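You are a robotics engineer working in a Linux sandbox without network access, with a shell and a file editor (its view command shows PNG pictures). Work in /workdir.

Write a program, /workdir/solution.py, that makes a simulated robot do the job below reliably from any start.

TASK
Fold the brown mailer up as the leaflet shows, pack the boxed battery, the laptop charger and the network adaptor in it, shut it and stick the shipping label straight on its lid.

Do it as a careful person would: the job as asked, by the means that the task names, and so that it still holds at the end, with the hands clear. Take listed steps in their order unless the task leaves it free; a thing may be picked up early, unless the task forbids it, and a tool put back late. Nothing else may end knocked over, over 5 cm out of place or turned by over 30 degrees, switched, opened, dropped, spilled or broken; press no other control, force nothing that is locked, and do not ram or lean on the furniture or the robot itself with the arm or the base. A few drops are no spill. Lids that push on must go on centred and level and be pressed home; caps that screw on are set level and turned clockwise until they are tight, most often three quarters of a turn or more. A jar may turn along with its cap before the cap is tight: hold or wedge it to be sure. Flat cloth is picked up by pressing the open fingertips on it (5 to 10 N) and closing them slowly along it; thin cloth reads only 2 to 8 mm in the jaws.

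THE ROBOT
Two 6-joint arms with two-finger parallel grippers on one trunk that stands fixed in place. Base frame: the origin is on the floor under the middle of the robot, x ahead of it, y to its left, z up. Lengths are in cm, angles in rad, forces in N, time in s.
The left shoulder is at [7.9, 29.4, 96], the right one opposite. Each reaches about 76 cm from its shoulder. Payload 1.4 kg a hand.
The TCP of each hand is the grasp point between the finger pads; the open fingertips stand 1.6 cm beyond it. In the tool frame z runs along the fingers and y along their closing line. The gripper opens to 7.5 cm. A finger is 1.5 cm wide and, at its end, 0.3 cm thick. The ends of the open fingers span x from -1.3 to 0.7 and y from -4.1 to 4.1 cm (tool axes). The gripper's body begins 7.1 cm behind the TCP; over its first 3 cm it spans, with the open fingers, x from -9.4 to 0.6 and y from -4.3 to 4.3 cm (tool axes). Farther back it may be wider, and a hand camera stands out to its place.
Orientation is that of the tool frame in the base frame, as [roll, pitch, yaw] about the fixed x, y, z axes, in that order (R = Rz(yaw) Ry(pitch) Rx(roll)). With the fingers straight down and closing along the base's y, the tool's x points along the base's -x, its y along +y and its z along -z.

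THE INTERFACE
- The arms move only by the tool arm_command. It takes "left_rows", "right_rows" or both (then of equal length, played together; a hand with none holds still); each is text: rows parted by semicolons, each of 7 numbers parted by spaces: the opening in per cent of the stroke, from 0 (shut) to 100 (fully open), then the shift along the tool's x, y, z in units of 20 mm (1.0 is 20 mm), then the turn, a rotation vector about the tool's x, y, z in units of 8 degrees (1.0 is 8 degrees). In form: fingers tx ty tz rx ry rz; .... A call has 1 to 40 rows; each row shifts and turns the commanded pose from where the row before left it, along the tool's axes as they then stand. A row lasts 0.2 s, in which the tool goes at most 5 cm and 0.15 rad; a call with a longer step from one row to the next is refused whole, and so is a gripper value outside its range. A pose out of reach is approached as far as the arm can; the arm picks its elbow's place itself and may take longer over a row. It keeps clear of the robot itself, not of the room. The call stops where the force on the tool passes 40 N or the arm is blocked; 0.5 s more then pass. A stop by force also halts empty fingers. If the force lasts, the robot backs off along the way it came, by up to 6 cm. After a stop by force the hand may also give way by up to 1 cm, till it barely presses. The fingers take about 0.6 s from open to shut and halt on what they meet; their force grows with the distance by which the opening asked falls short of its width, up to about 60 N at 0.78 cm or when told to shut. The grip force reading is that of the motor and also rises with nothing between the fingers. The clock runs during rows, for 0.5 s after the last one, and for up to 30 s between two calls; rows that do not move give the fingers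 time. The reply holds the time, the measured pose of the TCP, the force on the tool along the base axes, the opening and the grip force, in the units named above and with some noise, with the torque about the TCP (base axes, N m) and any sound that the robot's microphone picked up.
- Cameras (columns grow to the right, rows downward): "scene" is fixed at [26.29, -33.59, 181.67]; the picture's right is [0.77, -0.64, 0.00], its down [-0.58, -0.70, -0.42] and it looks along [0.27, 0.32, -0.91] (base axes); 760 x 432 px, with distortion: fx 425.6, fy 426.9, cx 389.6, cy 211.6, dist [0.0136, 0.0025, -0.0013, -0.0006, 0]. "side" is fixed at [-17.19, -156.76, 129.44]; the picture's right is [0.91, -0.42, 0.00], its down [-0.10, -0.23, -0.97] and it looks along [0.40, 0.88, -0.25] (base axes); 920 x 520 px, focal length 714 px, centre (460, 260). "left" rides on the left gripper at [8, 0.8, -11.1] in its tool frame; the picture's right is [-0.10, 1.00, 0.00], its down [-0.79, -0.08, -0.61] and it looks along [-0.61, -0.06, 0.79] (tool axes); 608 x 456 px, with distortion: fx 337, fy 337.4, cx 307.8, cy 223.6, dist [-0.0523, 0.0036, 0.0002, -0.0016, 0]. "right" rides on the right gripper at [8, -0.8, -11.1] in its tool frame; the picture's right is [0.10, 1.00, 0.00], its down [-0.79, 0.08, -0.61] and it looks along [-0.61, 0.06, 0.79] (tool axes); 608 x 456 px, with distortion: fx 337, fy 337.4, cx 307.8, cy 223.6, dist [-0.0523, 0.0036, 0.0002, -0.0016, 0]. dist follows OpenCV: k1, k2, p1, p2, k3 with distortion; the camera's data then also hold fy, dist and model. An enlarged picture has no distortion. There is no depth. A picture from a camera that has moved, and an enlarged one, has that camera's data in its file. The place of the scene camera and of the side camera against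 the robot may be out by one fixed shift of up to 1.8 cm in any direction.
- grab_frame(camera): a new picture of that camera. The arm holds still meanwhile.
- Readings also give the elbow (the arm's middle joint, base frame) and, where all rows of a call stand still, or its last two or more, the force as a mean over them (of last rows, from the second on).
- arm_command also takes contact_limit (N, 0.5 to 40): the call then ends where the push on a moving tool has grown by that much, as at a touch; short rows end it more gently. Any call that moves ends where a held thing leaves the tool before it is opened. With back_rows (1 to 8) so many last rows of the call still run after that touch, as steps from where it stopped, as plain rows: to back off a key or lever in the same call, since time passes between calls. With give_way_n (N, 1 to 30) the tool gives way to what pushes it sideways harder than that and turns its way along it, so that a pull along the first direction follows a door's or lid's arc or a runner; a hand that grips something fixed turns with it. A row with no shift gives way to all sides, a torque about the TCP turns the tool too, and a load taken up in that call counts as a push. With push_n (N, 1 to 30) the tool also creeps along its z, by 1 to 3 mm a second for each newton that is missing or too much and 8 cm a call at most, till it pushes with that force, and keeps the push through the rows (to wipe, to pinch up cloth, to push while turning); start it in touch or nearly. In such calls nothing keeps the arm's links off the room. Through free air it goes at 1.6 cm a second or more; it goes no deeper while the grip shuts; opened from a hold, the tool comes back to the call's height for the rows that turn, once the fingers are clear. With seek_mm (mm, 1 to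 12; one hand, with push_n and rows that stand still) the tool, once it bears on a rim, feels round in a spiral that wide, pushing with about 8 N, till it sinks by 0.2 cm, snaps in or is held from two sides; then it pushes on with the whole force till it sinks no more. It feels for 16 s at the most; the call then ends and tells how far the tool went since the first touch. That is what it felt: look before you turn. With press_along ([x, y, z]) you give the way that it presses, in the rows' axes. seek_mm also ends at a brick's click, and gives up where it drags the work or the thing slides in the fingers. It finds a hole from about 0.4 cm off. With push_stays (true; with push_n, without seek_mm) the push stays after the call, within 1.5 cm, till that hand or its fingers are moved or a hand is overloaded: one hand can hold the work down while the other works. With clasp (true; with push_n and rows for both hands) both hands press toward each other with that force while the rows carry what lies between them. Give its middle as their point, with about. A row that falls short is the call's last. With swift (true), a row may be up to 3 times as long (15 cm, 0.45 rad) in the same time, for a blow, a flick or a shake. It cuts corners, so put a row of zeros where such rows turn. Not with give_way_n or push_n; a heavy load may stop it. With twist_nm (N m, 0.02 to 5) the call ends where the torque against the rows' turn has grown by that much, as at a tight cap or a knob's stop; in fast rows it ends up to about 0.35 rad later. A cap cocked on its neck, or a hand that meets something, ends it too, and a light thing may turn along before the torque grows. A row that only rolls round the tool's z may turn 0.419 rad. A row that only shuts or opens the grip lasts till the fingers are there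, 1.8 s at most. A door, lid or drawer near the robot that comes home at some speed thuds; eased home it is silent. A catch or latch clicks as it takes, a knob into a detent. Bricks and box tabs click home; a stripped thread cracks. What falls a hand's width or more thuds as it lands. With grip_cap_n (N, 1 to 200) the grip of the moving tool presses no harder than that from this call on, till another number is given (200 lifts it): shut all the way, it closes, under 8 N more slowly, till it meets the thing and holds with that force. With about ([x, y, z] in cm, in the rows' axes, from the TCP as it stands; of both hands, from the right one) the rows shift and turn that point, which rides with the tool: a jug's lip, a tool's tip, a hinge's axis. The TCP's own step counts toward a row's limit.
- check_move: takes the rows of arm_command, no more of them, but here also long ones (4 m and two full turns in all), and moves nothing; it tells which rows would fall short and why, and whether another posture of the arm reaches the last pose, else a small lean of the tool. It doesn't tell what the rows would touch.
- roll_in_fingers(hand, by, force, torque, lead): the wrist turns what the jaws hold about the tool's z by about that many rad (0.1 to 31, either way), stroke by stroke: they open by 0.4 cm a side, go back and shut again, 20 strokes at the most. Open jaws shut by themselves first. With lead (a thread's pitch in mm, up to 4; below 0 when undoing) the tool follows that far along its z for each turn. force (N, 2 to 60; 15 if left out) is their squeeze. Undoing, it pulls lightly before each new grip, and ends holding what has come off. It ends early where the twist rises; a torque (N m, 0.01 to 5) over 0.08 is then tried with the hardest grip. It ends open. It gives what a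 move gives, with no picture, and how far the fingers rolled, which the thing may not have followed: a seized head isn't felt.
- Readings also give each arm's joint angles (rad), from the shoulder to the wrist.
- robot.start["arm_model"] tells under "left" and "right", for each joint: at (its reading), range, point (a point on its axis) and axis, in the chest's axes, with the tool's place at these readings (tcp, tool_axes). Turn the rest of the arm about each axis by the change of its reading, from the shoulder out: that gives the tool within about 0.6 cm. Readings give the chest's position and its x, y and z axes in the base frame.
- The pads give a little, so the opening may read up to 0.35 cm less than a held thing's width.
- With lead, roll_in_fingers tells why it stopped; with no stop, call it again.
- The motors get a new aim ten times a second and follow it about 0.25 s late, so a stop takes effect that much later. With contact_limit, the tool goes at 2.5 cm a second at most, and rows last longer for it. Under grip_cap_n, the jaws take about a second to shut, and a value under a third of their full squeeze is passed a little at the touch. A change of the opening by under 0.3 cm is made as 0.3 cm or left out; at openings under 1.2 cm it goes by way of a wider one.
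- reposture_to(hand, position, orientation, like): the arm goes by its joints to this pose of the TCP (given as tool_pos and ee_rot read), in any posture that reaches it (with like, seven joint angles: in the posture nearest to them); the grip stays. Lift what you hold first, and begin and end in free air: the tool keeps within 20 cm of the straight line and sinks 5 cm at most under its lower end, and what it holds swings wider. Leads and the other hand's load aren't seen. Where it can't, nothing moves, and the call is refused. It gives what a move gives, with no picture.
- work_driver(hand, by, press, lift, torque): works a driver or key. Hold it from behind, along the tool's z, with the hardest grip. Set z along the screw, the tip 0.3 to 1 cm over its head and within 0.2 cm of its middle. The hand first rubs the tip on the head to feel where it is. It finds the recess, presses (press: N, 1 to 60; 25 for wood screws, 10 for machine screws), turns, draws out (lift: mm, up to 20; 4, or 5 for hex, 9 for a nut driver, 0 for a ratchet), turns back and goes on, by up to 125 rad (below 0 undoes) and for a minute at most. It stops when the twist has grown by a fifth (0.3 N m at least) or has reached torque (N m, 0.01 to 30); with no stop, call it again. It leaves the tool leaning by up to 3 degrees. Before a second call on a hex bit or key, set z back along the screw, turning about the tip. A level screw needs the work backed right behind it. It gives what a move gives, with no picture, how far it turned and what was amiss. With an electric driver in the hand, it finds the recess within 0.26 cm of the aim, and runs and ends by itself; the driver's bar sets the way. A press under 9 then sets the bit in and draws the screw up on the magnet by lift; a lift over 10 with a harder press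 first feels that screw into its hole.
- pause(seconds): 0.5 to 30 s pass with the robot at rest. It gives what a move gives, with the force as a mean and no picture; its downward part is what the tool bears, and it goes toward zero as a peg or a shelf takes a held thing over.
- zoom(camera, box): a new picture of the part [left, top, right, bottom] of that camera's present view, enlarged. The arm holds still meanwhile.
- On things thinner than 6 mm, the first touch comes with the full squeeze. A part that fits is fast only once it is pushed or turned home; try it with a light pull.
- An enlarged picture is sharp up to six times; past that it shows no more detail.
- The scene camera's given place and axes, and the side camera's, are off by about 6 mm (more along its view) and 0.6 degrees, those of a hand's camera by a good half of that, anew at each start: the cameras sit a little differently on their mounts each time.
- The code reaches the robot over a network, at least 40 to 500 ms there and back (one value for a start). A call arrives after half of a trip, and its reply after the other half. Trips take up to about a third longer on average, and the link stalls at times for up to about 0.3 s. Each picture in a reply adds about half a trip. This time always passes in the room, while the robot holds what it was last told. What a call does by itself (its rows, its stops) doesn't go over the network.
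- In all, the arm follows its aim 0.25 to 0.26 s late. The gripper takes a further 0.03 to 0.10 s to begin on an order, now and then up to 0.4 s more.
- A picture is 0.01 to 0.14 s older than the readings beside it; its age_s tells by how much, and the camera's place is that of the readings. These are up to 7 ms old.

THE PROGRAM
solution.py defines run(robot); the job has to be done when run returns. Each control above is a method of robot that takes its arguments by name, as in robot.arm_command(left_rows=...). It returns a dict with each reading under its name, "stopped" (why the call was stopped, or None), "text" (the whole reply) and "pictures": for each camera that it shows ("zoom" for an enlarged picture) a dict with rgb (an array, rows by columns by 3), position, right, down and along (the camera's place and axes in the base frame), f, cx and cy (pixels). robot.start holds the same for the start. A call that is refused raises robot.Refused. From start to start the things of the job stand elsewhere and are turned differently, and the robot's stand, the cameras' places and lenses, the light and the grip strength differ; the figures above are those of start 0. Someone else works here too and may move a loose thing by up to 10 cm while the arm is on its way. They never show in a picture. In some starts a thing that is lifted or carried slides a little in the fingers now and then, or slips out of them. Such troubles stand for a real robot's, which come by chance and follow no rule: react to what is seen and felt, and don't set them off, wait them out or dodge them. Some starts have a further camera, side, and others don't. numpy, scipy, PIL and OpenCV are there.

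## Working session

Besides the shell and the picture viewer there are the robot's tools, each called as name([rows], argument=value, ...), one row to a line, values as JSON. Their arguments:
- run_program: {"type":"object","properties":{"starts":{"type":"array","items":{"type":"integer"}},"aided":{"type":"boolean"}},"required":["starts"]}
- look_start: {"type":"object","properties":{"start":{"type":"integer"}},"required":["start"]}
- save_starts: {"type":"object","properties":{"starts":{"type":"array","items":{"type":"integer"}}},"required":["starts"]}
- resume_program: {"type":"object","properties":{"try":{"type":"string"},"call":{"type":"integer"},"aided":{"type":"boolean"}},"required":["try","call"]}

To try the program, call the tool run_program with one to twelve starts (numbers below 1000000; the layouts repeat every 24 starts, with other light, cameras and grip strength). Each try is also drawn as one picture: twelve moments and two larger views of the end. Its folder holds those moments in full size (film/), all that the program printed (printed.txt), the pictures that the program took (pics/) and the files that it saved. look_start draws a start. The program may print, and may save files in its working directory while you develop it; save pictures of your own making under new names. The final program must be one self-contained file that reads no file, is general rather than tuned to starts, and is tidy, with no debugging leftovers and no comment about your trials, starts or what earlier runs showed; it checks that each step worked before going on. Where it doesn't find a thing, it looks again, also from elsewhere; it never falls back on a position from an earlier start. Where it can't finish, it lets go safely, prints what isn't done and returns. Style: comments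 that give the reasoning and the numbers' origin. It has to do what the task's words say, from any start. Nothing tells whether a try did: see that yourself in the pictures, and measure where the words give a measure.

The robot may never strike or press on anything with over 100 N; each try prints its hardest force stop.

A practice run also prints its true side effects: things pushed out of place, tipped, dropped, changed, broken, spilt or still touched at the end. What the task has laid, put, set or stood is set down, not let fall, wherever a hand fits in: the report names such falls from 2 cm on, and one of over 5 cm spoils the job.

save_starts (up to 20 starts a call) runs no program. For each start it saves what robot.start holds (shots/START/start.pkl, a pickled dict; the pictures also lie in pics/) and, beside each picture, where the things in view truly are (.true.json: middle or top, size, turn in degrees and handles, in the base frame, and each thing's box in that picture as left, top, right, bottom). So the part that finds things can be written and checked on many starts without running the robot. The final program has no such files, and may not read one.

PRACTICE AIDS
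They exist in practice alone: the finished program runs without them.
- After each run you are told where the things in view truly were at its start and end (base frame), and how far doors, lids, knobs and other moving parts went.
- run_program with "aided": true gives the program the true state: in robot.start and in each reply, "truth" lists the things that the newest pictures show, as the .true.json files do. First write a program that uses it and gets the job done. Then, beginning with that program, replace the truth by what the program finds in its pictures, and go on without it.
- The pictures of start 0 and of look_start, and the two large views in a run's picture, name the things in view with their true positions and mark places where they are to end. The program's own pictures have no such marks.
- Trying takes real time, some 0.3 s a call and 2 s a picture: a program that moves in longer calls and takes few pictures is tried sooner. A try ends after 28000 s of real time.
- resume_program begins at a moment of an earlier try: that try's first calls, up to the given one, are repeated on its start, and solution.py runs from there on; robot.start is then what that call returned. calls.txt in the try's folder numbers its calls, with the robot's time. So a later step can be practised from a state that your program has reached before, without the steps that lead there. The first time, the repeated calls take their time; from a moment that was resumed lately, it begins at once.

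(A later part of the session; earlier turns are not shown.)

```bash
cd /workdir; ls; wc -l src/* exp/*; cat src/10_geom.py src/20_mailer.py src/25_body.py
```

```text
build.py
dev
exp
old
pics
runs
shots
solution.py
src
start0
   210 src/10_geom.py
    82 src/20_mailer.py
    65 src/25_body.py
   146 src/28_vision.py
   176 src/30_motion.py
   159 src/40_cell.py
   220 src/45_survey.py
   156 src/50_hand.py
   179 src/53_items.py
   164 src/56_place.py
   315 src/60_fold.py
    76 src/65_pack.py
   160 src/70_close.py
    67 src/80_label.py
    17 exp/a.py
    84 exp/dbg.py
    43 exp/l.py
    36 exp/trk.py
  2355 total
import heapq
import itertools
import math
import re

import cv2
import numpy as np
from scipy.spatial import ConvexHull
from scipy.spatial.distance import cdist
from scipy.spatial.transform import Rotation

# ---------------------------------------------------------------------------
# Geometry helpers. Lengths are in cm; poses are 4 x 4 matrices.
# ---------------------------------------------------------------------------
SIDES = ("left", "right")
OTHER = {"left": "right", "right": "left"}
UP = np.array([0.0, 0.0, 1.0])
rad = math.radians


class Trouble(Exception):
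    """A step could not be done, or did not work."""


def unit(v):
    v = np.asarray(v, float)
    return v / np.linalg.norm(v)


def rot(vector):
    return cv2.Rodrigues(np.asarray(vector, float))[0]


def rotvec(R):
    return Rotation.from_matrix(R).as_rotvec()


def pose(R=None, p=(0, 0, 0)):
    T = np.eye(4)
    if R is not None:
        T[:3, :3] = R
    T[:3, 3] = p
    return T


def flat_pose(x, y, yaw, z=0.0):
    return pose(rot(UP * yaw), (x, y, z))


def yaw_of(T):
    return math.atan2(T[1, 0], T[0, 0])


def inv(T):
    return pose(T[:3, :3].T, -T[:3, :3].T @ T[:3, 3])


def apply(T, points):
    return np.asarray(points, float) @ T[:3, :3].T + T[:3, 3]


def shifted(T, d):
    return pose(T[:3, :3], T[:3, 3] + np.asarray(d, float))


def about(point, turn):
    """The motion that turns everything about a point, by a rotation vector."""
    R = rot(turn)
    return pose(R, point - R @ point)


def blend(A, B, t):
    turn = rotvec(A[:3, :3].T @ B[:3, :3])
    return pose(A[:3, :3] @ rot(turn * t), A[:3, 3] * (1 - t) + B[:3, 3] * t)


def wrap(a):
    return (a + math.pi) % (2 * math.pi) - math.pi


def between(t, knots, rows):
    """Rows of numbers, given at some knots, interpolated at t."""
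    return np.array([np.interp(t, knots, column) for column in np.transpose(rows)])


def frame(z, x):
    """Tool axes with the fingers along z and the tool's x as near to x as that allows."""
    z = unit(z)
    y = unit(np.cross(z, x))
    return np.column_stack([np.cross(y, z), y, z])


def cheapest_route(nodes, weights, passable):
    """A* from the first node to the second through any of the others; legs are only checked when they matter."""
    cost = cdist(np.multiply(nodes, weights), np.multiply(nodes, weights))
    heap, reached = [(0.0, 0.0, [0])], set()
    while heap:
        _, spent, route = heapq.heappop(heap)
        i = route[-1]
        if i in reached or (i and not passable(nodes[route[-2]], nodes[i])):
            continue
        if i == 1:
            return [nodes[j] for j in route]
        reached.add(i)
        for j in set(range(len(nodes))) - reached:
            heapq.heappush(heap, (spent + cost[i, j] + cost[j, 1], spent + cost[i, j] + 1, route + [j]))
    return None


def adjust(residuals, x, prior, sigma, scale, rounds=3):
    """Robust Gauss-Newton fit with Gaussian priors; gives the values and their standard deviations."""
    for _ in range(rounds):
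        r = residuals(x)
        J = np.column_stack([(residuals(x + d) - r) * 1e3 for d in np.diag(sigma) * 1e-3])
        # Neighbours along an edge share their errors, so each point counts as being three times as noisy.
        w = 1 / (1 + (r / scale) ** 2) / (3 * scale) ** 2
        A = J.T @ (J * w[:, None]) + np.eye(len(x))
        x = x - sigma * np.linalg.solve(A, J.T @ (w * r) + (x - prior) / sigma)
    return x, sigma * np.sqrt(np.diag(np.linalg.inv(A)))


class Slab:
    """A convex outline in its own x-y plane, as thick above that plane as below it.
    Everything on the table is modelled as parts: pairs of a slab and its pose."""

    def __init__(self, outline, thickness):
        hull = ConvexHull(outline)
        self.outline, half = hull.points[hull.vertices], thickness / 2
        sides = np.resize(np.insert(hull.equations, 2, 0, axis=1), (12, 4))
        self.planes = np.vstack([sides, [[0, 0, 1, -half], [0, 0, -1, -half]]])
        self.corners = np.array([(*p, z) for z in (-half, half) for p in self.outline])
        rim, along = [], []
        for a, b in zip(self.outline, np.roll(self.outline, -1, 0)):
            n = math.ceil(np.linalg.norm(b - a) / 0.7)
            rim += [(*(a + (b - a) * (i + 0.5) / n), 0) for i in range(n)]
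            along += [(*unit(b - a), 0)] * n
        self.rim, self.along = np.array(rim), np.array(along)
        self.rims = np.vstack([self.rim - UP * half, self.rim + UP * half])


def block(length, width, height):
    return Slab(np.array([(-1, -1), (1, -1), (1, 1), (-1, 1)]) * (length / 2, width / 2), height)


def planes_of(parts):
    return np.array([slab.planes @ inv(T) for slab, T in parts], np.float32)


def gaps(balls, planes):
    """How far each ball (x, y, z, radius) stays from the nearest of some parts."""
    heights = planes[..., :3] @ balls[:, :3].T.astype(np.float32) + planes[..., 3:]
    beside, above = np.maximum(heights[:, :12].max(1), 0), np.maximum(heights[:, 12:].max(1), 0)
    return np.hypot(beside, above).min(0) - balls[:, 3]


def first_hit(origin, rays, planes):
    """At which multiple of its length each ray first meets a part."""
    rate = planes[..., :3] @ rays.T.astype(np.float32) + np.float32(1e-9)
    t = -(planes[..., :3] @ np.float32(origin) + planes[..., 3])[..., None] / rate
    enter, leave = np.where(rate < 0, t, 0).max(1), np.where(rate > 0, t, np.inf).min(1)
    return np.where(enter < leave, enter, np.inf).min(0)


# ---------------------------------------------------------------------------
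# Arm kinematics: robot.start["arm_model"] turned back to zero readings. The
# left arm's joints 1, 5 and 6 count the other way round; here both arms use
# the right arm's signs, and joint 5 is counted from its middle.
# ---------------------------------------------------------------------------
SHOULDER = {"left": np.array([6.0, 30.0, 96.0]), "right": np.array([6.0, -30.0, 96.0])}
LINKS = np.array([[0, 0, 0], [2.0, 0, 0], [0, 0, 26.4], [-6.0, 0, 24.5], [0, 0, 7.4], [0, 0, 0]])
JOINT_AXES = np.array([[0, 0, 1], [0, 1, 0], [0, 1, 0], [0, 1, 0], [1, 0, 0], [0, 0, 1]], float)
WRIST_TO_TCP = np.array([4.4, 0.0, 16.63])
JOINT_LOW = np.array([-2.58, -1.536, 0.035, -1.536, -1.536, -2.059])
JOINT_HIGH = np.array([2.58, 2.059, 3.054, 1.536, 1.536, 2.059])


def joints_of(reply, side):
    q = reply[side + "_joint angles"]
    s = 1 if side == "right" else -1
    return np.array([s * q[0], q[1], q[3], q[4], s * (q[5] - math.pi / 2), s * q[6]])


def chain(side, q):
    """The frames of the six links and, last, of the tool."""
    T, frames = pose(p=SHOULDER[side]), []
    for link, axis, angle in zip(LINKS, JOINT_AXES, q):
        T = T @ pose(rot(axis * angle), link)
        frames.append(T)
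    return frames + [T @ pose(p=WRIST_TO_TCP)]


def solve_arm(side, T):
    """Elbow-up joint angles for a tool pose, and how much room (rad) the tightest joint has left."""
    w = T[:3, 3] - T[:3, :3] @ WRIST_TO_TCP - SHOULDER[side]
    q1 = math.atan2(w[1], w[0])
    c, s = math.cos(q1), math.sin(q1)
    M = np.array([[c, s, 0], [-s, c, 0], [0, 0, 1]]) @ T[:3, :3]
    q5 = -math.asin(min(1.0, max(-1.0, M[1, 2])))
    pitch = math.atan2(M[0, 2], M[2, 2]) % (2 * math.pi)
    q6 = math.atan2(M[1, 0], M[1, 1])
    r = math.hypot(w[0], w[1]) - LINKS[1, 0] - LINKS[4, 2] * math.sin(pitch)
    h = w[2] - LINKS[4, 2] * math.cos(pitch)
    upper, fore = LINKS[2, 2], math.hypot(LINKS[3, 0], LINKS[3, 2])
    bend = (r * r + h * h - upper ** 2 - fore ** 2) / (2 * upper * fore)
    elbow = math.acos(min(1.0, max(-1.0, bend)))
    q2 = math.atan2(r, h) - math.atan2(fore * math.sin(elbow), upper + fore * math.cos(elbow))
    q3 = elbow - math.atan2(LINKS[3, 0], LINKS[3, 2])
    q = np.array([q1, q2, q3, pitch - q2 - q3, q5, q6])
    # A nearly straight elbow counts as a limit too: there the arm has no reach to spare.
    return q, min((q - JOINT_LOW).min(), (JOINT_HIGH - q).min(), (0.97 - bend) * 3)


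# ---------------------------------------------------------------------------
# The mailer. Its own frame lies on the table under the middle of its bottom
# panel: X along its length, Y from the front wall to the lid, Z up. Outlines
# are those of the flat die-cut blank, measured in enlarged pictures.
# ---------------------------------------------------------------------------
TABLE_Z = 74.0
BOARD = 0.3


def mirrored(points):
    return [(-x, y) for x, y in points[::-1]]


def both_halves(points):
    return points + mirrored(points)


def die_line():
    """name -> (parent, point on the crease, its axis, outline); a positive turn folds a panel up."""
    panels = {
        "bottom": (None, (0, 0), (0, 0), both_halves([(10.32, -4.9), (10.32, 4.9)])),
        "front": ("bottom", (0, -4.9), (-1, 0), both_halves([(9.98, -12.12), (9.98, -4.9)])),
        "back": ("bottom", (0, 4.9), (1, 0), both_halves([(9.98, 4.9), (9.98, 12.2)])),
        "lid": ("back", (0, 12.2), (1, 0), both_halves([(9.22, 12.2), (9.22, 21.68)])),
        "flap": ("lid", (0, 21.68), (1, 0), both_halves(
            [(8.68, 21.68), (8.68, 26.15), (8.52, 26.98), (8.05, 27.67), (7.33, 28.14), (6.5, 28.3)])),
    }
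    ear = [(9.98, 5.23), (13.94, 5.23), (14.35, 5.64), (14.35, 10.36), (11.87, 11.83), (9.98, 11.98)]
    ends = {
        "front ear": ("front", 9.98, [(x, -y) for x, y in ear[::-1]]),
        "back ear": ("back", 9.98, ear),
        "outer": ("bottom", 10.32, [(10.32, -4.9), (10.8, -5.02), (17.62, -5.02), (17.62, 5.02),
                                    (10.8, 5.02), (10.32, 4.9)]),
        "top": ("outer", 17.62, [(17.62, -4.62), (18.31, -4.62), (18.31, 4.62), (17.62, 4.62)]),
        "inner": ("top", 18.31, [(18.31, -4.62), (25.22, -4.32), (25.22, 4.32), (18.31, 4.62)]),
        "wing": ("lid", 9.22, [(9.22, 12.46), (10.24, 12.56), (11.28, 12.93), (12.34, 13.47), (13.4, 14.27),
                               (14.42, 15.23), (15.48, 16.48), (15.48, 18.77), (9.22, 21.0)]),
    }
    for name, (parent, x, outline) in ends.items():
        for side, s in (("left", -1), ("right", 1)):
            up = parent if parent in panels else side + " " + parent
            panels[side + " " + name] = (up, (s * x, 0), (0, -s), outline if s > 0 else mirrored(outline))
    return panels


PANELS = die_line()
CREASES = [name for name in PANELS if name != "bottom"]
SLABS = {name: Slab(panel[3], BOARD) for name, panel in PANELS.items()}


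def panel_frames(angles):
    """Where each panel's flat coordinates lie in the mailer's frame, for crease angles in degrees."""
    frames = {"bottom": pose(p=(0, 0, BOARD / 2))}
    for name in CREASES:
        parent, point, axis, _ = PANELS[name]
        frames[name] = frames[parent] @ about(np.array([*point, 0.0]), np.array([*axis, 0.0]) * rad(angles.get(name, 0)))
    return frames


def mailer_parts(B, angles):
    return [(SLABS[name], B @ T) for name, T in panel_frames(angles).items()]


# ---------------------------------------------------------------------------
# The other things; each has its frame under its middle
# ---------------------------------------------------------------------------
ITEM_SIZES = {"battery": (16.4, 5.6, 1.7), "charger": (9.2, 4.4, 2.3), "adaptor": (6.6, 2.6, 1.6)}
ITEM_SLABS = {name: block(*size) for name, size in ITEM_SIZES.items()}
# The label's frame lies in its middle; it juts out from the feeder toward -Y, as far as the peel edge.
LABEL = block(7.6, 7.6, 0.04)
FEEDER = block(12.0, 11.8, 7.5)
LABEL_Z = TABLE_Z + 7.5


def item_parts(name, T):
    return [(ITEM_SLABS[name], T @ pose(p=UP * ITEM_SIZES[name][2] / 2))]


def feeder_parts(L):
    return [(FEEDER, L @ pose(p=(0, 4.5, -3.75))), (LABEL, L)]


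# ---------------------------------------------------------------------------
# The robot's shape as balls (x, y, z, radius), for keeping clear of things
# ---------------------------------------------------------------------------
def ball_row(a, b, radius, gap=None):
    a, b = np.array(a, float), np.array(b, float)
    n = math.ceil(np.linalg.norm(b - a) / (gap or radius)) + 1
    return np.column_stack([np.linspace(a, b, n), np.full(n, radius)])


def finger_balls():
    """One finger with its pad at y = 0: a triangular plate that thickens toward the hand."""
    rows = []
    for z in (1.45, 1.0, 0.5, 0.0, -0.6, -1.2, -2.0, -2.8, -3.6, -4.4, -5.3):
        r = np.interp(z, (-5.7, -1.2, 1.6), (2.5, 0.7, 0.3)) / 2
        back = np.interp(z, (-5.5, -3.9, 1.6), (-9.4, -5.5, -0.5))
        rows.append(ball_row((0.65 - r, r, z), (back + r, r, z), r, max(0.6, 1.5 * r)))
    return np.vstack(rows)


FINGER = finger_balls()
PALM = np.vstack([ball_row((-0.6, y, -7.6), (-8.2, y, -7.6), 1.35, 1.9) for y in (-3.1, -1.0, 1.0, 3.1)]
                 + [ball_row((-4.4, 0, -10.5), (-4.4, 0, -14.5), 3.2, 2.0),
                    ball_row((-8.6, 0, -9.8), (-8.6, 0, -10.2), 1.5),
                    ball_row((-1.0, 0, -11.5), (7.0, 0, -11.5), 0.8, 1.2)])


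def hand_balls(side, opening):
    """In the tool's frame; opening in per cent."""
    one = FINGER + (0, opening * 0.0375, 0, 0)
    camera = [[8.5, 0.8 if side == "left" else -0.8, -11.6, 2.0]]
    return np.vstack([one, one * (1, -1, 1, 1), PALM, camera])


def placed(T, balls):
    return np.column_stack([apply(T, balls[:, :3]), balls[:, 3]])


WRIST = np.vstack([ball_row((0, 0, -1.5), (0, 0, 0), 3.4), ball_row((-3.0, 0, 0), (-7.0, 0, 0), 3.3)])
WRIST_LINK = np.vstack([ball_row((0, -1.5, 0), (0, 1.5, 0), 3.8), ball_row((-2.5, 0, 2.0), (-4.5, 0, 5.0), 3.0)])
FOREARM = ball_row((-6.0, 0, 3.0), (-6.0, 0, 22.0), 3.4)


UPPER_ARM = ball_row((0, 0, 0), (0, 0, 26.4), 5.5)


def arm_balls(side, q, hand):
    """Hand (given in the tool's frame), wrist and forearm in the base frame."""
    frames = chain(side, q)
    wrist = pose(frames[3][:3, :3], frames[4][:3, 3])
    return np.vstack([placed(frames[6], hand), placed(wrist, WRIST),
                      placed(frames[3], WRIST_LINK), placed(frames[2], FOREARM)])


def gap_between(a, b):
    return (cdist(a[:, :3], b[:, :3]) - a[:, 3:] - b[:, 3]).min()


def gap_to_trunk(balls):
    """The slab that carries the arms and the arms' feet, as large as check_move takes them."""
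    x, y, z, r = balls.T
    slab = np.hypot(np.maximum(x - 16, 0), np.maximum(np.maximum(z - 86, 78 - z), 0))
    foot = np.hypot(np.maximum(np.hypot(x - 6, abs(y) - 30) - 13, 0), np.maximum(np.maximum(z - 94, 80 - z), 0))
    return (np.minimum(slab, foot) - r).min()
```

```bash
cd /workdir; cat src/30_motion.py src/40_cell.py src/50_hand.py
```

```text
# ---------------------------------------------------------------------------
# Moving the arms. Their joints are springs, so a push is made by commanding
# each joint past its place by the torque wanted over its stiffness.
# ---------------------------------------------------------------------------
STIFFNESS = np.array([80.0, 80.0, 80.0, 10.0, 10.0, 10.0])  # N m/rad, from the tool's give against the table
TIP = np.array([0.0, 0.0, 1.6])
STROKE = 0.075  # cm of opening for one per cent
NO_PUSH = np.zeros(6)
LEVERS = np.array([45.0, 45.0, 35.0, 22.0, 18.0, 12.0])  # about how many cm the hand goes for a radian of each joint


def jacobian(side, q):
    """Metres that the fingertips move, and hundredths of a radian that they turn, for a radian of each joint."""
    frames = chain(side, q)
    tip = apply(frames[-1], TIP)
    axes = np.array([F[:3, :3] @ axis for F, axis in zip(frames, JOINT_AXES)])
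    return np.hstack([np.cross(axes, [tip - F[:3, 3] for F in frames[:6]]), axes]).T / 100


def wrench(T, force, point):
    """A force at a point of the tool, as a force at the fingertips and a moment (N cm)."""
    return np.concatenate([force, np.cross(T[:3, :3] @ (point - TIP), force)])


class Calibration:
    """How an arm truly stands: zero errors of its joints, a small tilt and shift of its foot,
    and the seat of its camera. The spreads follow the errors that the robot's description names."""
    SPREAD = np.array([rad(2)] * 6 + [rad(0.7)] * 2 + [0.7] * 3 + [rad(0.25)] * 3 + [0.2] * 3)

    def __init__(self, side, x=np.zeros(17)):
        self.side, self.x, self.offsets = side, x, x[:6]
        self.foot = shifted(about(SHOULDER[side], [x[6], x[7], 0]), x[8:11])
        self.seat = pose(rot(x[11:14]), x[14:17])

    def true_pose(self, reading):
        return self.foot @ chain(self.side, solve_arm(self.side, reading)[0] + self.offsets)[-1]

    def camera_pose(self, reading, given):
        return self.true_pose(reading) @ inv(reading) @ given @ self.seat

    def command(self, T, push):
        q = solve_arm(self.side, inv(self.foot) @ T)[0] - self.offsets
        if push.any():
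            q = q + jacobian(self.side, q).T @ push / STIFFNESS
        return chain(self.side, np.clip(q, JOINT_LOW + 0.02, JOINT_HIGH - 0.02))[-1]


class Halted(Trouble):
    """The robot ended a move early."""


class Arms:
    """A waypoint is a true tool pose, or a tuple of that, a push (N; None for none) and perhaps an opening (%)."""

    def __init__(self, robot):
        self.robot, self.reply, self.clicked = robot, robot.start, False
        self.cal = {s: Calibration(s) for s in SIDES}
        self.cmd = {s: self.reading(s) for s in SIDES}
        self.aim = dict(self.cmd)
        self.push = {s: NO_PUSH for s in SIDES}
        self.opening = {s: min(self.width(s) / STROKE, 100) for s in SIDES}

    def reading(self, side):
        R = Rotation.from_euler("xyz", self.reply[side + "_ee_rot"]).as_matrix()
        return pose(R, self.reply[side + "_tool_pos"])

    def at(self, side):
        return self.cal[side].true_pose(self.reading(side))

    def lag(self, side, tip=TIP):
        """From where a point of the tool is to where it should be."""
        return apply(self.aim[side], tip) - apply(self.at(side), tip)

    def width(self, side):
        return self.reply[side + "_gripper_width"]

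    def calibrate(self, side, cal):
        self.cal[side] = cal
        self.aim[side] = cal.true_pose(self.cmd[side])

    def note(self, reply):
        self.reply = reply
        self.clicked |= bool(re.search("heard.*click", reply["text"]))

    def wait(self, seconds):
        self.note(self.robot.pause(seconds=seconds))

    def relax(self, side):
        """Rows are steps from the last command, which is unknown after a stop; this names an absolute pose again."""
        T = self.reading(side)
        try:
            self.note(self.robot.reposture_to(hand=side, position=T[:3, 3].tolist(),
                                              orientation=Rotation.from_matrix(T[:3, :3]).as_euler("xyz").tolist()))
        except self.robot.Refused:
            pass
        self.cmd[side], self.aim[side], self.push[side] = T, self.cal[side].true_pose(T), NO_PUSH

    def steps(self, side, waypoints, speed, opening=None):
        """Waypoints cut up into (pose, push, opening) for each row of 0.2 s."""
        out, A, F = [], self.aim[side], self.push[side]
        g = self.opening[side] if opening is None else opening
        for waypoint in waypoints:
            B, G, h = (*waypoint, g)[:3] if isinstance(waypoint, tuple) else (waypoint, None, g)
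            G = NO_PUSH if G is None else np.concatenate([G, np.zeros(6 - len(G))])
            n = math.ceil(max(np.linalg.norm(B[:3, 3] - A[:3, 3]) / (speed * 0.2), np.linalg.norm((G - F)[:3]) / 2.5,
                              np.linalg.norm(rotvec(A[:3, :3].T @ B[:3, :3])) / min(0.13, 0.03 + speed * 0.01),
                              abs(h - g) / 12, 1) - 1e-6)
            out += [(blend(A, B, t), F + (G - F) * t, g + (h - g) * t) for t in np.arange(1, n + 1) / n]
            A, F, g = B, G, h
        return out

    def send(self, todo, options):
        """One call with as many of the steps as fit; gives the number of the step that each row belongs to."""
        rows, owners = {s: [] for s in todo[0]}, []
        for k, step in enumerate(todo):
            goals = {s: self.cal[s].command(T, push) for s, (T, push, _) in step.items()}
            # The interface takes 40 rows of up to 5 cm and 0.15 rad.
            n = math.ceil(max(max(np.linalg.norm(D[:3, 3]) / 4.5, np.linalg.norm(rotvec(D[:3, :3])) / 0.14, 1)
                              for D in (inv(self.cmd[s]) @ goal for s, goal in goals.items())))
            if owners and len(owners) + n > 40:
                break
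            for s, goal in goals.items():
                for left in range(n, 0, -1):
                    D = inv(self.cmd[s]) @ blend(self.cmd[s], goal, 1 / left)
                    row = [np.clip(step[s][2], 0, 100), *(D[:3, 3] / 2.0), *(rotvec(D[:3, :3]) / rad(8))]
                    rows[s].append(" ".join("%.5f" % v for v in row))
                    self.cmd[s] = self.cmd[s] @ D
                self.cmd[s] = goal
                self.aim[s], self.push[s], self.opening[s] = step[s]
            owners += [k] * n
        self.note(self.robot.arm_command(**{s + "_rows": ";".join(r) for s, r in rows.items()}, **options))
        return owners

    def play(self, plans, carrying=False, **options):
        todo = [{s: plan[min(k, len(plan) - 1)] for s, plan in plans.items()}
                for k in range(max(map(len, plans.values())))]
        while todo:
            owners = self.send(todo, options)
            stopped = self.reply["stopped"] or ("a row fell short" if "short" in self.reply["text"] else None)
            if not stopped:
                todo = todo[owners[-1] + 1:]
            elif "left the tool" in stopped and not carrying:
                # The robot takes a panel that springs off a finger for a lost load. Both arms then stand
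                # where they stopped, so the idle one has to take up its push again.
                row = re.search(r"row (\d+)", stopped)
                done = owners[min(int(row.group(1)), len(owners)) - 1 if row else -1]
                idle = {s: (self.aim[s], self.push[s], self.opening[s]) for s in SIDES}
                todo = [{**idle, **step} for step in todo[done:]]
                self.cmd = {s: self.reading(s) for s in SIDES}
            else:
                for s in SIDES:
                    self.relax(s)
                raise Halted(stopped)

    def move(self, side, waypoints, speed=15, opening=None, **options):
        self.play({side: self.steps(side, waypoints, speed, opening)}, **options)

    def move_both(self, waypoints_of, speed=15, opening=None):
        self.play({s: self.steps(s, waypoints_of(s), speed, opening) for s in SIDES})

    def set_opening(self, side, opening, rows=3, **options):
        self.move(side, [(self.aim[side], self.push[side])] * rows, opening=opening, **options)

    def settle(self, side, **options):
        """Take out the arm's sag and the lag from its friction; gives the push that does it."""
        for _ in range(2):
            lag = self.lag(side)
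            if np.linalg.norm(lag) > 0.15:
                self.move(side, [(self.aim[side], self.push[side][:3] + lag * (2, 2, 3.5))] * 2, **options)
        return self.push[side][:3]

    def balls(self, side):
        """Where the arm is now."""
        return arm_balls(side, solve_arm(side, self.at(side))[0], hand_balls(side, self.width(side) / STROKE))


# ---------------------------------------------------------------------------
# The work cell: what is known to lie where, looking at it, and getting round it
# ---------------------------------------------------------------------------
def home_pose(side, y=36):
    """High up in front of the arm's own shoulder, where it hides little of the table."""
    return pose(frame([0.2, 0, -1], [-1, 0, 0]), (27, y if side == "left" else -y, 97))


class Cell:
    def __init__(self, robot):
        self.robot, self.arms = robot, Arms(robot)
        self.rng = np.random.default_rng(0)
        self.overhead = View(robot.start["pictures"]["scene"])
        self.overhead_error = np.zeros(6)
        self.table = (20.0, 90.0, -60.0, 60.0)  # least and greatest x and y
        self.B, self.angles = None, dict.fromkeys(CREASES, 0.0)
        self.items, self.label, self.leaflet = {}, None, []
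        self.packed = []
        self.pinching = None  # the hand that holds the mailer by its front wall
        self.holding = None  # the hand that carries an item

    # ----- pictures -----
    def overhead_pose(self, given, error):
        return shifted(about(given[:3, 3], error[:3]), error[3:]) @ given

    def mask_robot(self, view, own=None):
        for side in SIDES:
            upper = placed(chain(side, solve_arm(side, self.arms.at(side))[0])[1], UPPER_ARM)
            view.hide(np.vstack([self.arms.balls(side), upper]) + (0, 0, 0, 0.1 if side == own else 0.8))
        if own:
            view.clear[max(0, round(view.c[1] + 0.31 * view.f[1])):] = 0  # the gripper's rails
        return view

    def look_down(self, points=None):
        """A picture from the scene camera, enlarged to these points."""
        if points is None:
            view = View(self.robot.grab_frame(camera="scene")["pictures"]["scene"])
        else:
            pixels = self.overhead.project(points, self.overhead_pose(self.overhead.T, self.overhead_error))
            low = np.clip(pixels.min(0) - 8, 0, self.overhead.size - 40)
            high = np.clip(pixels.max(0) + 8, low + 40, self.overhead.size)
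            view = View(self.robot.zoom(camera="scene", box=[*low.tolist(), *high.tolist()])["pictures"]["zoom"])
        view.given, view.whole = view.T, points is None
        view.T = self.overhead_pose(view.given, self.overhead_error)
        return self.mask_robot(view)

    def look_from(self, side):
        """A picture from a hand's camera, once the arm has come to rest."""
        self.arms.wait(0.5)
        view = View(self.robot.grab_frame(camera=side)["pictures"][side])
        view.given, view.reading = view.T, self.arms.reading(side)
        view.T = self.arms.cal[side].camera_pose(view.reading, view.given)
        return self.mask_robot(view, side)

    # ----- keeping clear -----
    def fixtures(self):
        return self.leaflet + ([] if self.label is None else feeder_parts(self.label))

    def obstacles(self, without=()):
        parts = self.fixtures() + [(FEEDER, pose())]  # a stand-in on the floor, so that there is always one
        if "label" in without:
            parts = [part for part in parts if part[0] is not LABEL]
        if self.B is not None and "mailer" not in without:
            parts += mailer_parts(self.B, self.angles)
        return planes_of(parts + [p for name, T in self.items.items() if name not in without for p in item_parts(name, T)])

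    def clearance(self, side, opening, without=(), load=None, working=False):
        """A function that tells how far the arm stays from everything, given its joint angles.
        At work the fingertips may touch the table, gaps near them count for more, and the other arm is left out."""
        planes, other = self.obstacles(without), self.arms.balls(OTHER[side])
        hand = np.vstack([hand_balls(side, opening)] + ([] if load is None else [load]))
        from_tips = np.linalg.norm(np.abs(hand[:, :3] - TIP) - (0, opening * STROKE / 2, 0), axis=1)
        from_tips = np.pad(from_tips, (0, len(WRIST) + len(WRIST_LINK) + len(FOREARM)), constant_values=99)
        weight = 1 / np.clip(from_tips / 8, 0.3, 1) if working else 1

        def gap(q):
            balls = arm_balls(side, q, hand)
            _, y, z, r = balls.T
            table = z - r - TABLE_Z + 9 * working * (from_tips < 2)
            # Walls and furniture may stand right beside the table.
            room = 6 + min((y - r).min() - self.table[2], self.table[3] - (y + r).max())
            return min((np.minimum(gaps(balls, planes), table) * weight).min(), gap_to_trunk(balls) + 1, room,
                       np.inf if working else gap_between(balls, other) - 0.5)
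        return gap

    def rater(self, side, opening, without=()):
        """A function that rates working poses by their least margin (cm; 1 rad to a joint's end counts as 15)."""
        gap = self.clearance(side, opening, without, working=True)

        def rate(poses):
            solved = [solve_arm(side, T) for T in poses]
            room = 15 * min(room for _, room in solved)
            return room if room < 0 else min(room, *(gap(q) for q, _ in solved))
        return rate

    def go(self, side, T, opening=None, margin=2.5, speed=22, without=(), load=None):
        """Through free air to a pose, along straight lines in joint space, which never leave the arm's reach."""
        opening = self.arms.opening[side] if opening is None else opening
        gap, start = self.clearance(side, opening, without, load), self.arms.aim[side]
        ends = [solve_arm(side, E)[0] for E in (start, T)]
        if solve_arm(side, T)[1] < 0:
            raise Trouble("the %s hand can't reach its work" % side)
        tight = [gap(q) for q in ends]

        def free(q):
            # Close to either end the way may be as narrow as that end is.
            return gap(q) > min(margin, *(g - 0.3 + 0.15 * np.linalg.norm((q - e) * LEVERS) for g, e in zip(tight, ends)))

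        def line(a, b, step):
            return np.linspace(a, b, math.ceil(np.linalg.norm((b - a) * LEVERS) / step) + 1)[1:]

        nodes = list(ends)
        for E, d in itertools.product((start, T), (3, 7, 14)):
            for way in (UP, -E[:3, 2], UP - E[:3, 2], (-1, 0, 1), (0, 1 if side == "left" else -1, 0.5)):
                nodes.append(solve_arm(side, shifted(E, unit(way) * d))[0])
        nodes.append(solve_arm(side, home_pose(side))[0])
        route = None
        for extra in (0, 80):
            nodes += [nodes[self.rng.integers(len(nodes))] + self.rng.normal(0, 8, 6) / LEVERS for _ in range(extra)]
            nodes = ends + [q for q in nodes[2:] if solve_arm(side, chain(side, q)[-1])[1] > 0.1 and free(q)]
            route = route or cheapest_route(nodes, LEVERS, lambda a, b: all(map(free, line(a, b, 1.5))))
        if route is None:
            raise Trouble("the %s hand finds no free way" % side)
        waypoints = []
        for a, b in zip(route, route[1:]):
            # The arm cuts corners, so it rests for a row at each.
            waypoints += [chain(side, q)[-1] for q in (*line(a, b, speed * 0.19), b)]
        self.arms.move(side, waypoints + [T], speed, opening, carrying=load is not None)
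        if np.linalg.norm(self.arms.lag(side)) > 2:
            self.arms.relax(side)
            raise Halted("the %s hand did not get where it was sent" % side)

    def go_home(self, side):
        if np.linalg.norm(self.arms.aim[side] - home_pose(side)) > 0.1:
            self.go(side, home_pose(side), speed=25)

    def back_off(self):
        """After trouble: let go of everything, and draw both hands out along their fingers and away."""
        self.pinching = None
        for side in SIDES:
            for _ in range(3):
                try:
                    if self.holding == side:
                        self.holding, T = None, self.arms.aim[side]
                        if self.arms.width(side) > 1:
                            down = UP * (TABLE_Z + 0.7 - apply(T, TIP)[2])
                            self.arms.move(side, [shifted(T, down)], 3, contact_limit=12)
                    if self.arms.aim[side][2, 3] < TABLE_Z + 21:
                        self.arms.move(side, [self.arms.at(side)], 6)
                        if self.arms.width(side) > 0.15:
                            self.arms.set_opening(side, min(self.arms.width(side) / STROKE + 15, 100))
                        T = self.arms.aim[side]
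                        self.arms.move(side, [shifted(T, -T[:3, 2] * 3), shifted(T, UP * 2 - T[:3, 2] * 6)], 6)
                    self.go_home(side)
                    break
                except Trouble:
                    continue


# ---------------------------------------------------------------------------
# Working at the mailer. It is symmetric, so every move is written for the
# right hand in the mailer's frame and is mirrored for the left one. The leans
# come from a search for the most room between hand, panels and joint limits.
# ---------------------------------------------------------------------------
MIRROR, FLIP = np.diag([-1.0, 1, 1, 1]), np.diag([1.0, -1, 1, 1])
X, Y = np.eye(3)[:2]


def axes(tx, ty, az):
    """A lean: the fingers point down, swung tx degrees toward +X and ty toward +Y;
    the camera stands toward the front (az = 0), the right (90) or the left (-90)."""
    return rot([rad(ty), -rad(tx), 0]) @ frame(-UP, [math.sin(rad(az)), -math.cos(rad(az)), 0])


def tool(point, lean, tip=TIP):
    """The tool's pose that brings a point of it, by default the fingertips, to a point."""
    R = axes(*lean) if np.ndim(lean) == 1 else lean
    return pose(R, point - R @ tip)


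def one_finger(point, lean, opening, toward):
    """The same for the pad of the finger that stands toward a direction."""
    return tool(point, lean, TIP + Y * opening * STROKE / 2 * np.sign(tool(point, lean)[:3, 1] @ toward))


def on_panel(name, point, angles):
    return apply(panel_frames(angles)[name], point)


def mirror(side, T):
    return T if side == "right" else MIRROR @ T @ FLIP


class Hand:
    def __init__(self, cell, side):
        self.cell, self.arms, self.side = cell, cell.arms, side

    @property
    def other(self):
        return Hand(self.cell, OTHER[self.side])

    @property
    def aim(self):
        return mirror(self.side, inv(self.cell.B) @ self.arms.aim[self.side])

    @property
    def at(self):
        return mirror(self.side, inv(self.cell.B) @ self.arms.at(self.side))

    def lag(self, tip=TIP):
        return apply(self.aim, tip) - apply(self.at, tip)

    def own(self, part):
        return self.side + " " + part

    def placed(self, waypoint):
        if not isinstance(waypoint, tuple):
            return self.cell.B @ mirror(self.side, waypoint)
        T, push, *opening = waypoint
        if push is not None:
            push = np.reshape(push, (-1, 3))
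            push = push * (1 if self.side == "right" else np.array([[-1, 1, 1], [1, -1, -1]])[:len(push)])
            push = (push @ self.cell.B[:3, :3].T).ravel()
        return (self.placed(T), push, *opening)

    def move(self, waypoints, speed=15, opening=None, **options):
        self.arms.move(self.side, [self.placed(w) for w in waypoints], speed, opening, **options)

    def go(self, T, opening, **options):
        self.cell.go(self.side, self.placed(T), opening, **options)

    def set_opening(self, opening, rows=3, **options):
        self.arms.set_opening(self.side, opening, rows, **options)

    def draw_off(self, step, speed=12):
        """Take the push off, then step away."""
        self.move([self.aim, shifted(self.aim, step)], speed)

    def leave(self, step):
        self.draw_off(step)
        self.cell.go_home(self.side)

    def press(self, T, force, opening=0, above=4):
        """Hold the card down on the table with the fingertips."""
        self.go(shifted(T, UP * above), opening, margin=1.5)
        self.move([shifted(T, UP * 1.2), T, (T, -force * UP)], 6)


class Fold:
    """Turning a crease with fingertips that bear on one point of a panel beyond it. The moment (N cm) is what
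    the crease resists with at a right angle. Card springs back to about 0.57 of the angle it was bent to."""

    def __init__(self, crease, panel, point, leans, moment, rest=(), tip=TIP):
        self.crease, self.panel, self.point, self.leans, self.tip = crease, panel, point, leans, tip
        self.rest = dict(rest)
        _, pivot, axis, _ = PANELS[crease]
        self.force = moment / abs(np.cross([*axis, 0], np.subtract(point, [*pivot, 0]))[2])

    def frame(self, angle):
        return panel_frames({**self.rest, self.crease: angle})[self.panel]

    def pose(self, angle):
        point = apply(self.frame(angle), self.point)
        point[2] = max(point[2], 0.25)
        return tool(point, between(angle, list(self.leans), list(self.leans.values())), self.tip)

    def at(self, angle, effort):
        return self.pose(angle), self.frame(angle)[:3, 2] * self.force * effort

    def sweep(self, *marks):
        """Waypoints every 6 degrees through marks of (angle, share of the moment)."""
        return [self.at(*mark) for a, b in zip(marks, marks[1:])
                for mark in np.linspace(a, b, int(abs(b[0] - a[0]) / 6) + 2)]

    def lead(self, hand, first, last, efforts, most=14):
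        """A sweep in stages, each of which adds to the push what the hand lagged behind in the one before."""
        extra = np.zeros(3)

        def pushed(angle):
            T, push = self.at(angle, np.interp(angle, *efforts))
            push = push + self.frame(angle)[:3, :3] @ extra
            return T, push * min(1, most / np.linalg.norm(push))

        stages = np.linspace(first, last, math.ceil(abs(last - first) / 15) + 1)
        for a, b in zip(stages, stages[1:]):
            for attempt in range(3):
                hand.move([pushed(c) for c in (np.linspace(a, b, 4)[1:] if attempt == 0 else [b])], 8)
                lag = hand.lag(self.tip) @ self.frame(b)[:3, :3]
                extra += 2 * (lag - np.clip(lag, -0.15, 0.15))
                if np.linalg.norm(lag) < 0.6:
                    break


def until(cell, what, done, attempt, look, tries=3):
    """Do a step, look at what came of it, and do it again if need be."""
    for count in range(tries):
        try:
            attempt(count)
        except Trouble as trouble:
            note("again", what, trouble)
            cell.back_off()
        look()
        if done():
            return
    raise Trouble("could not " + what)


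def fold_until(cell, what, least, others, attempt, tries=3):
    """The same for a step that has to leave some creases at no less than some angles, and may move others."""
    def done():
        return least() if callable(least) else all(cell.angles[name] >= angle for name, angle in least.items())

    until(cell, what, done, attempt, lambda: inspect(cell, others if callable(least) else [*least, *others]), tries)
```

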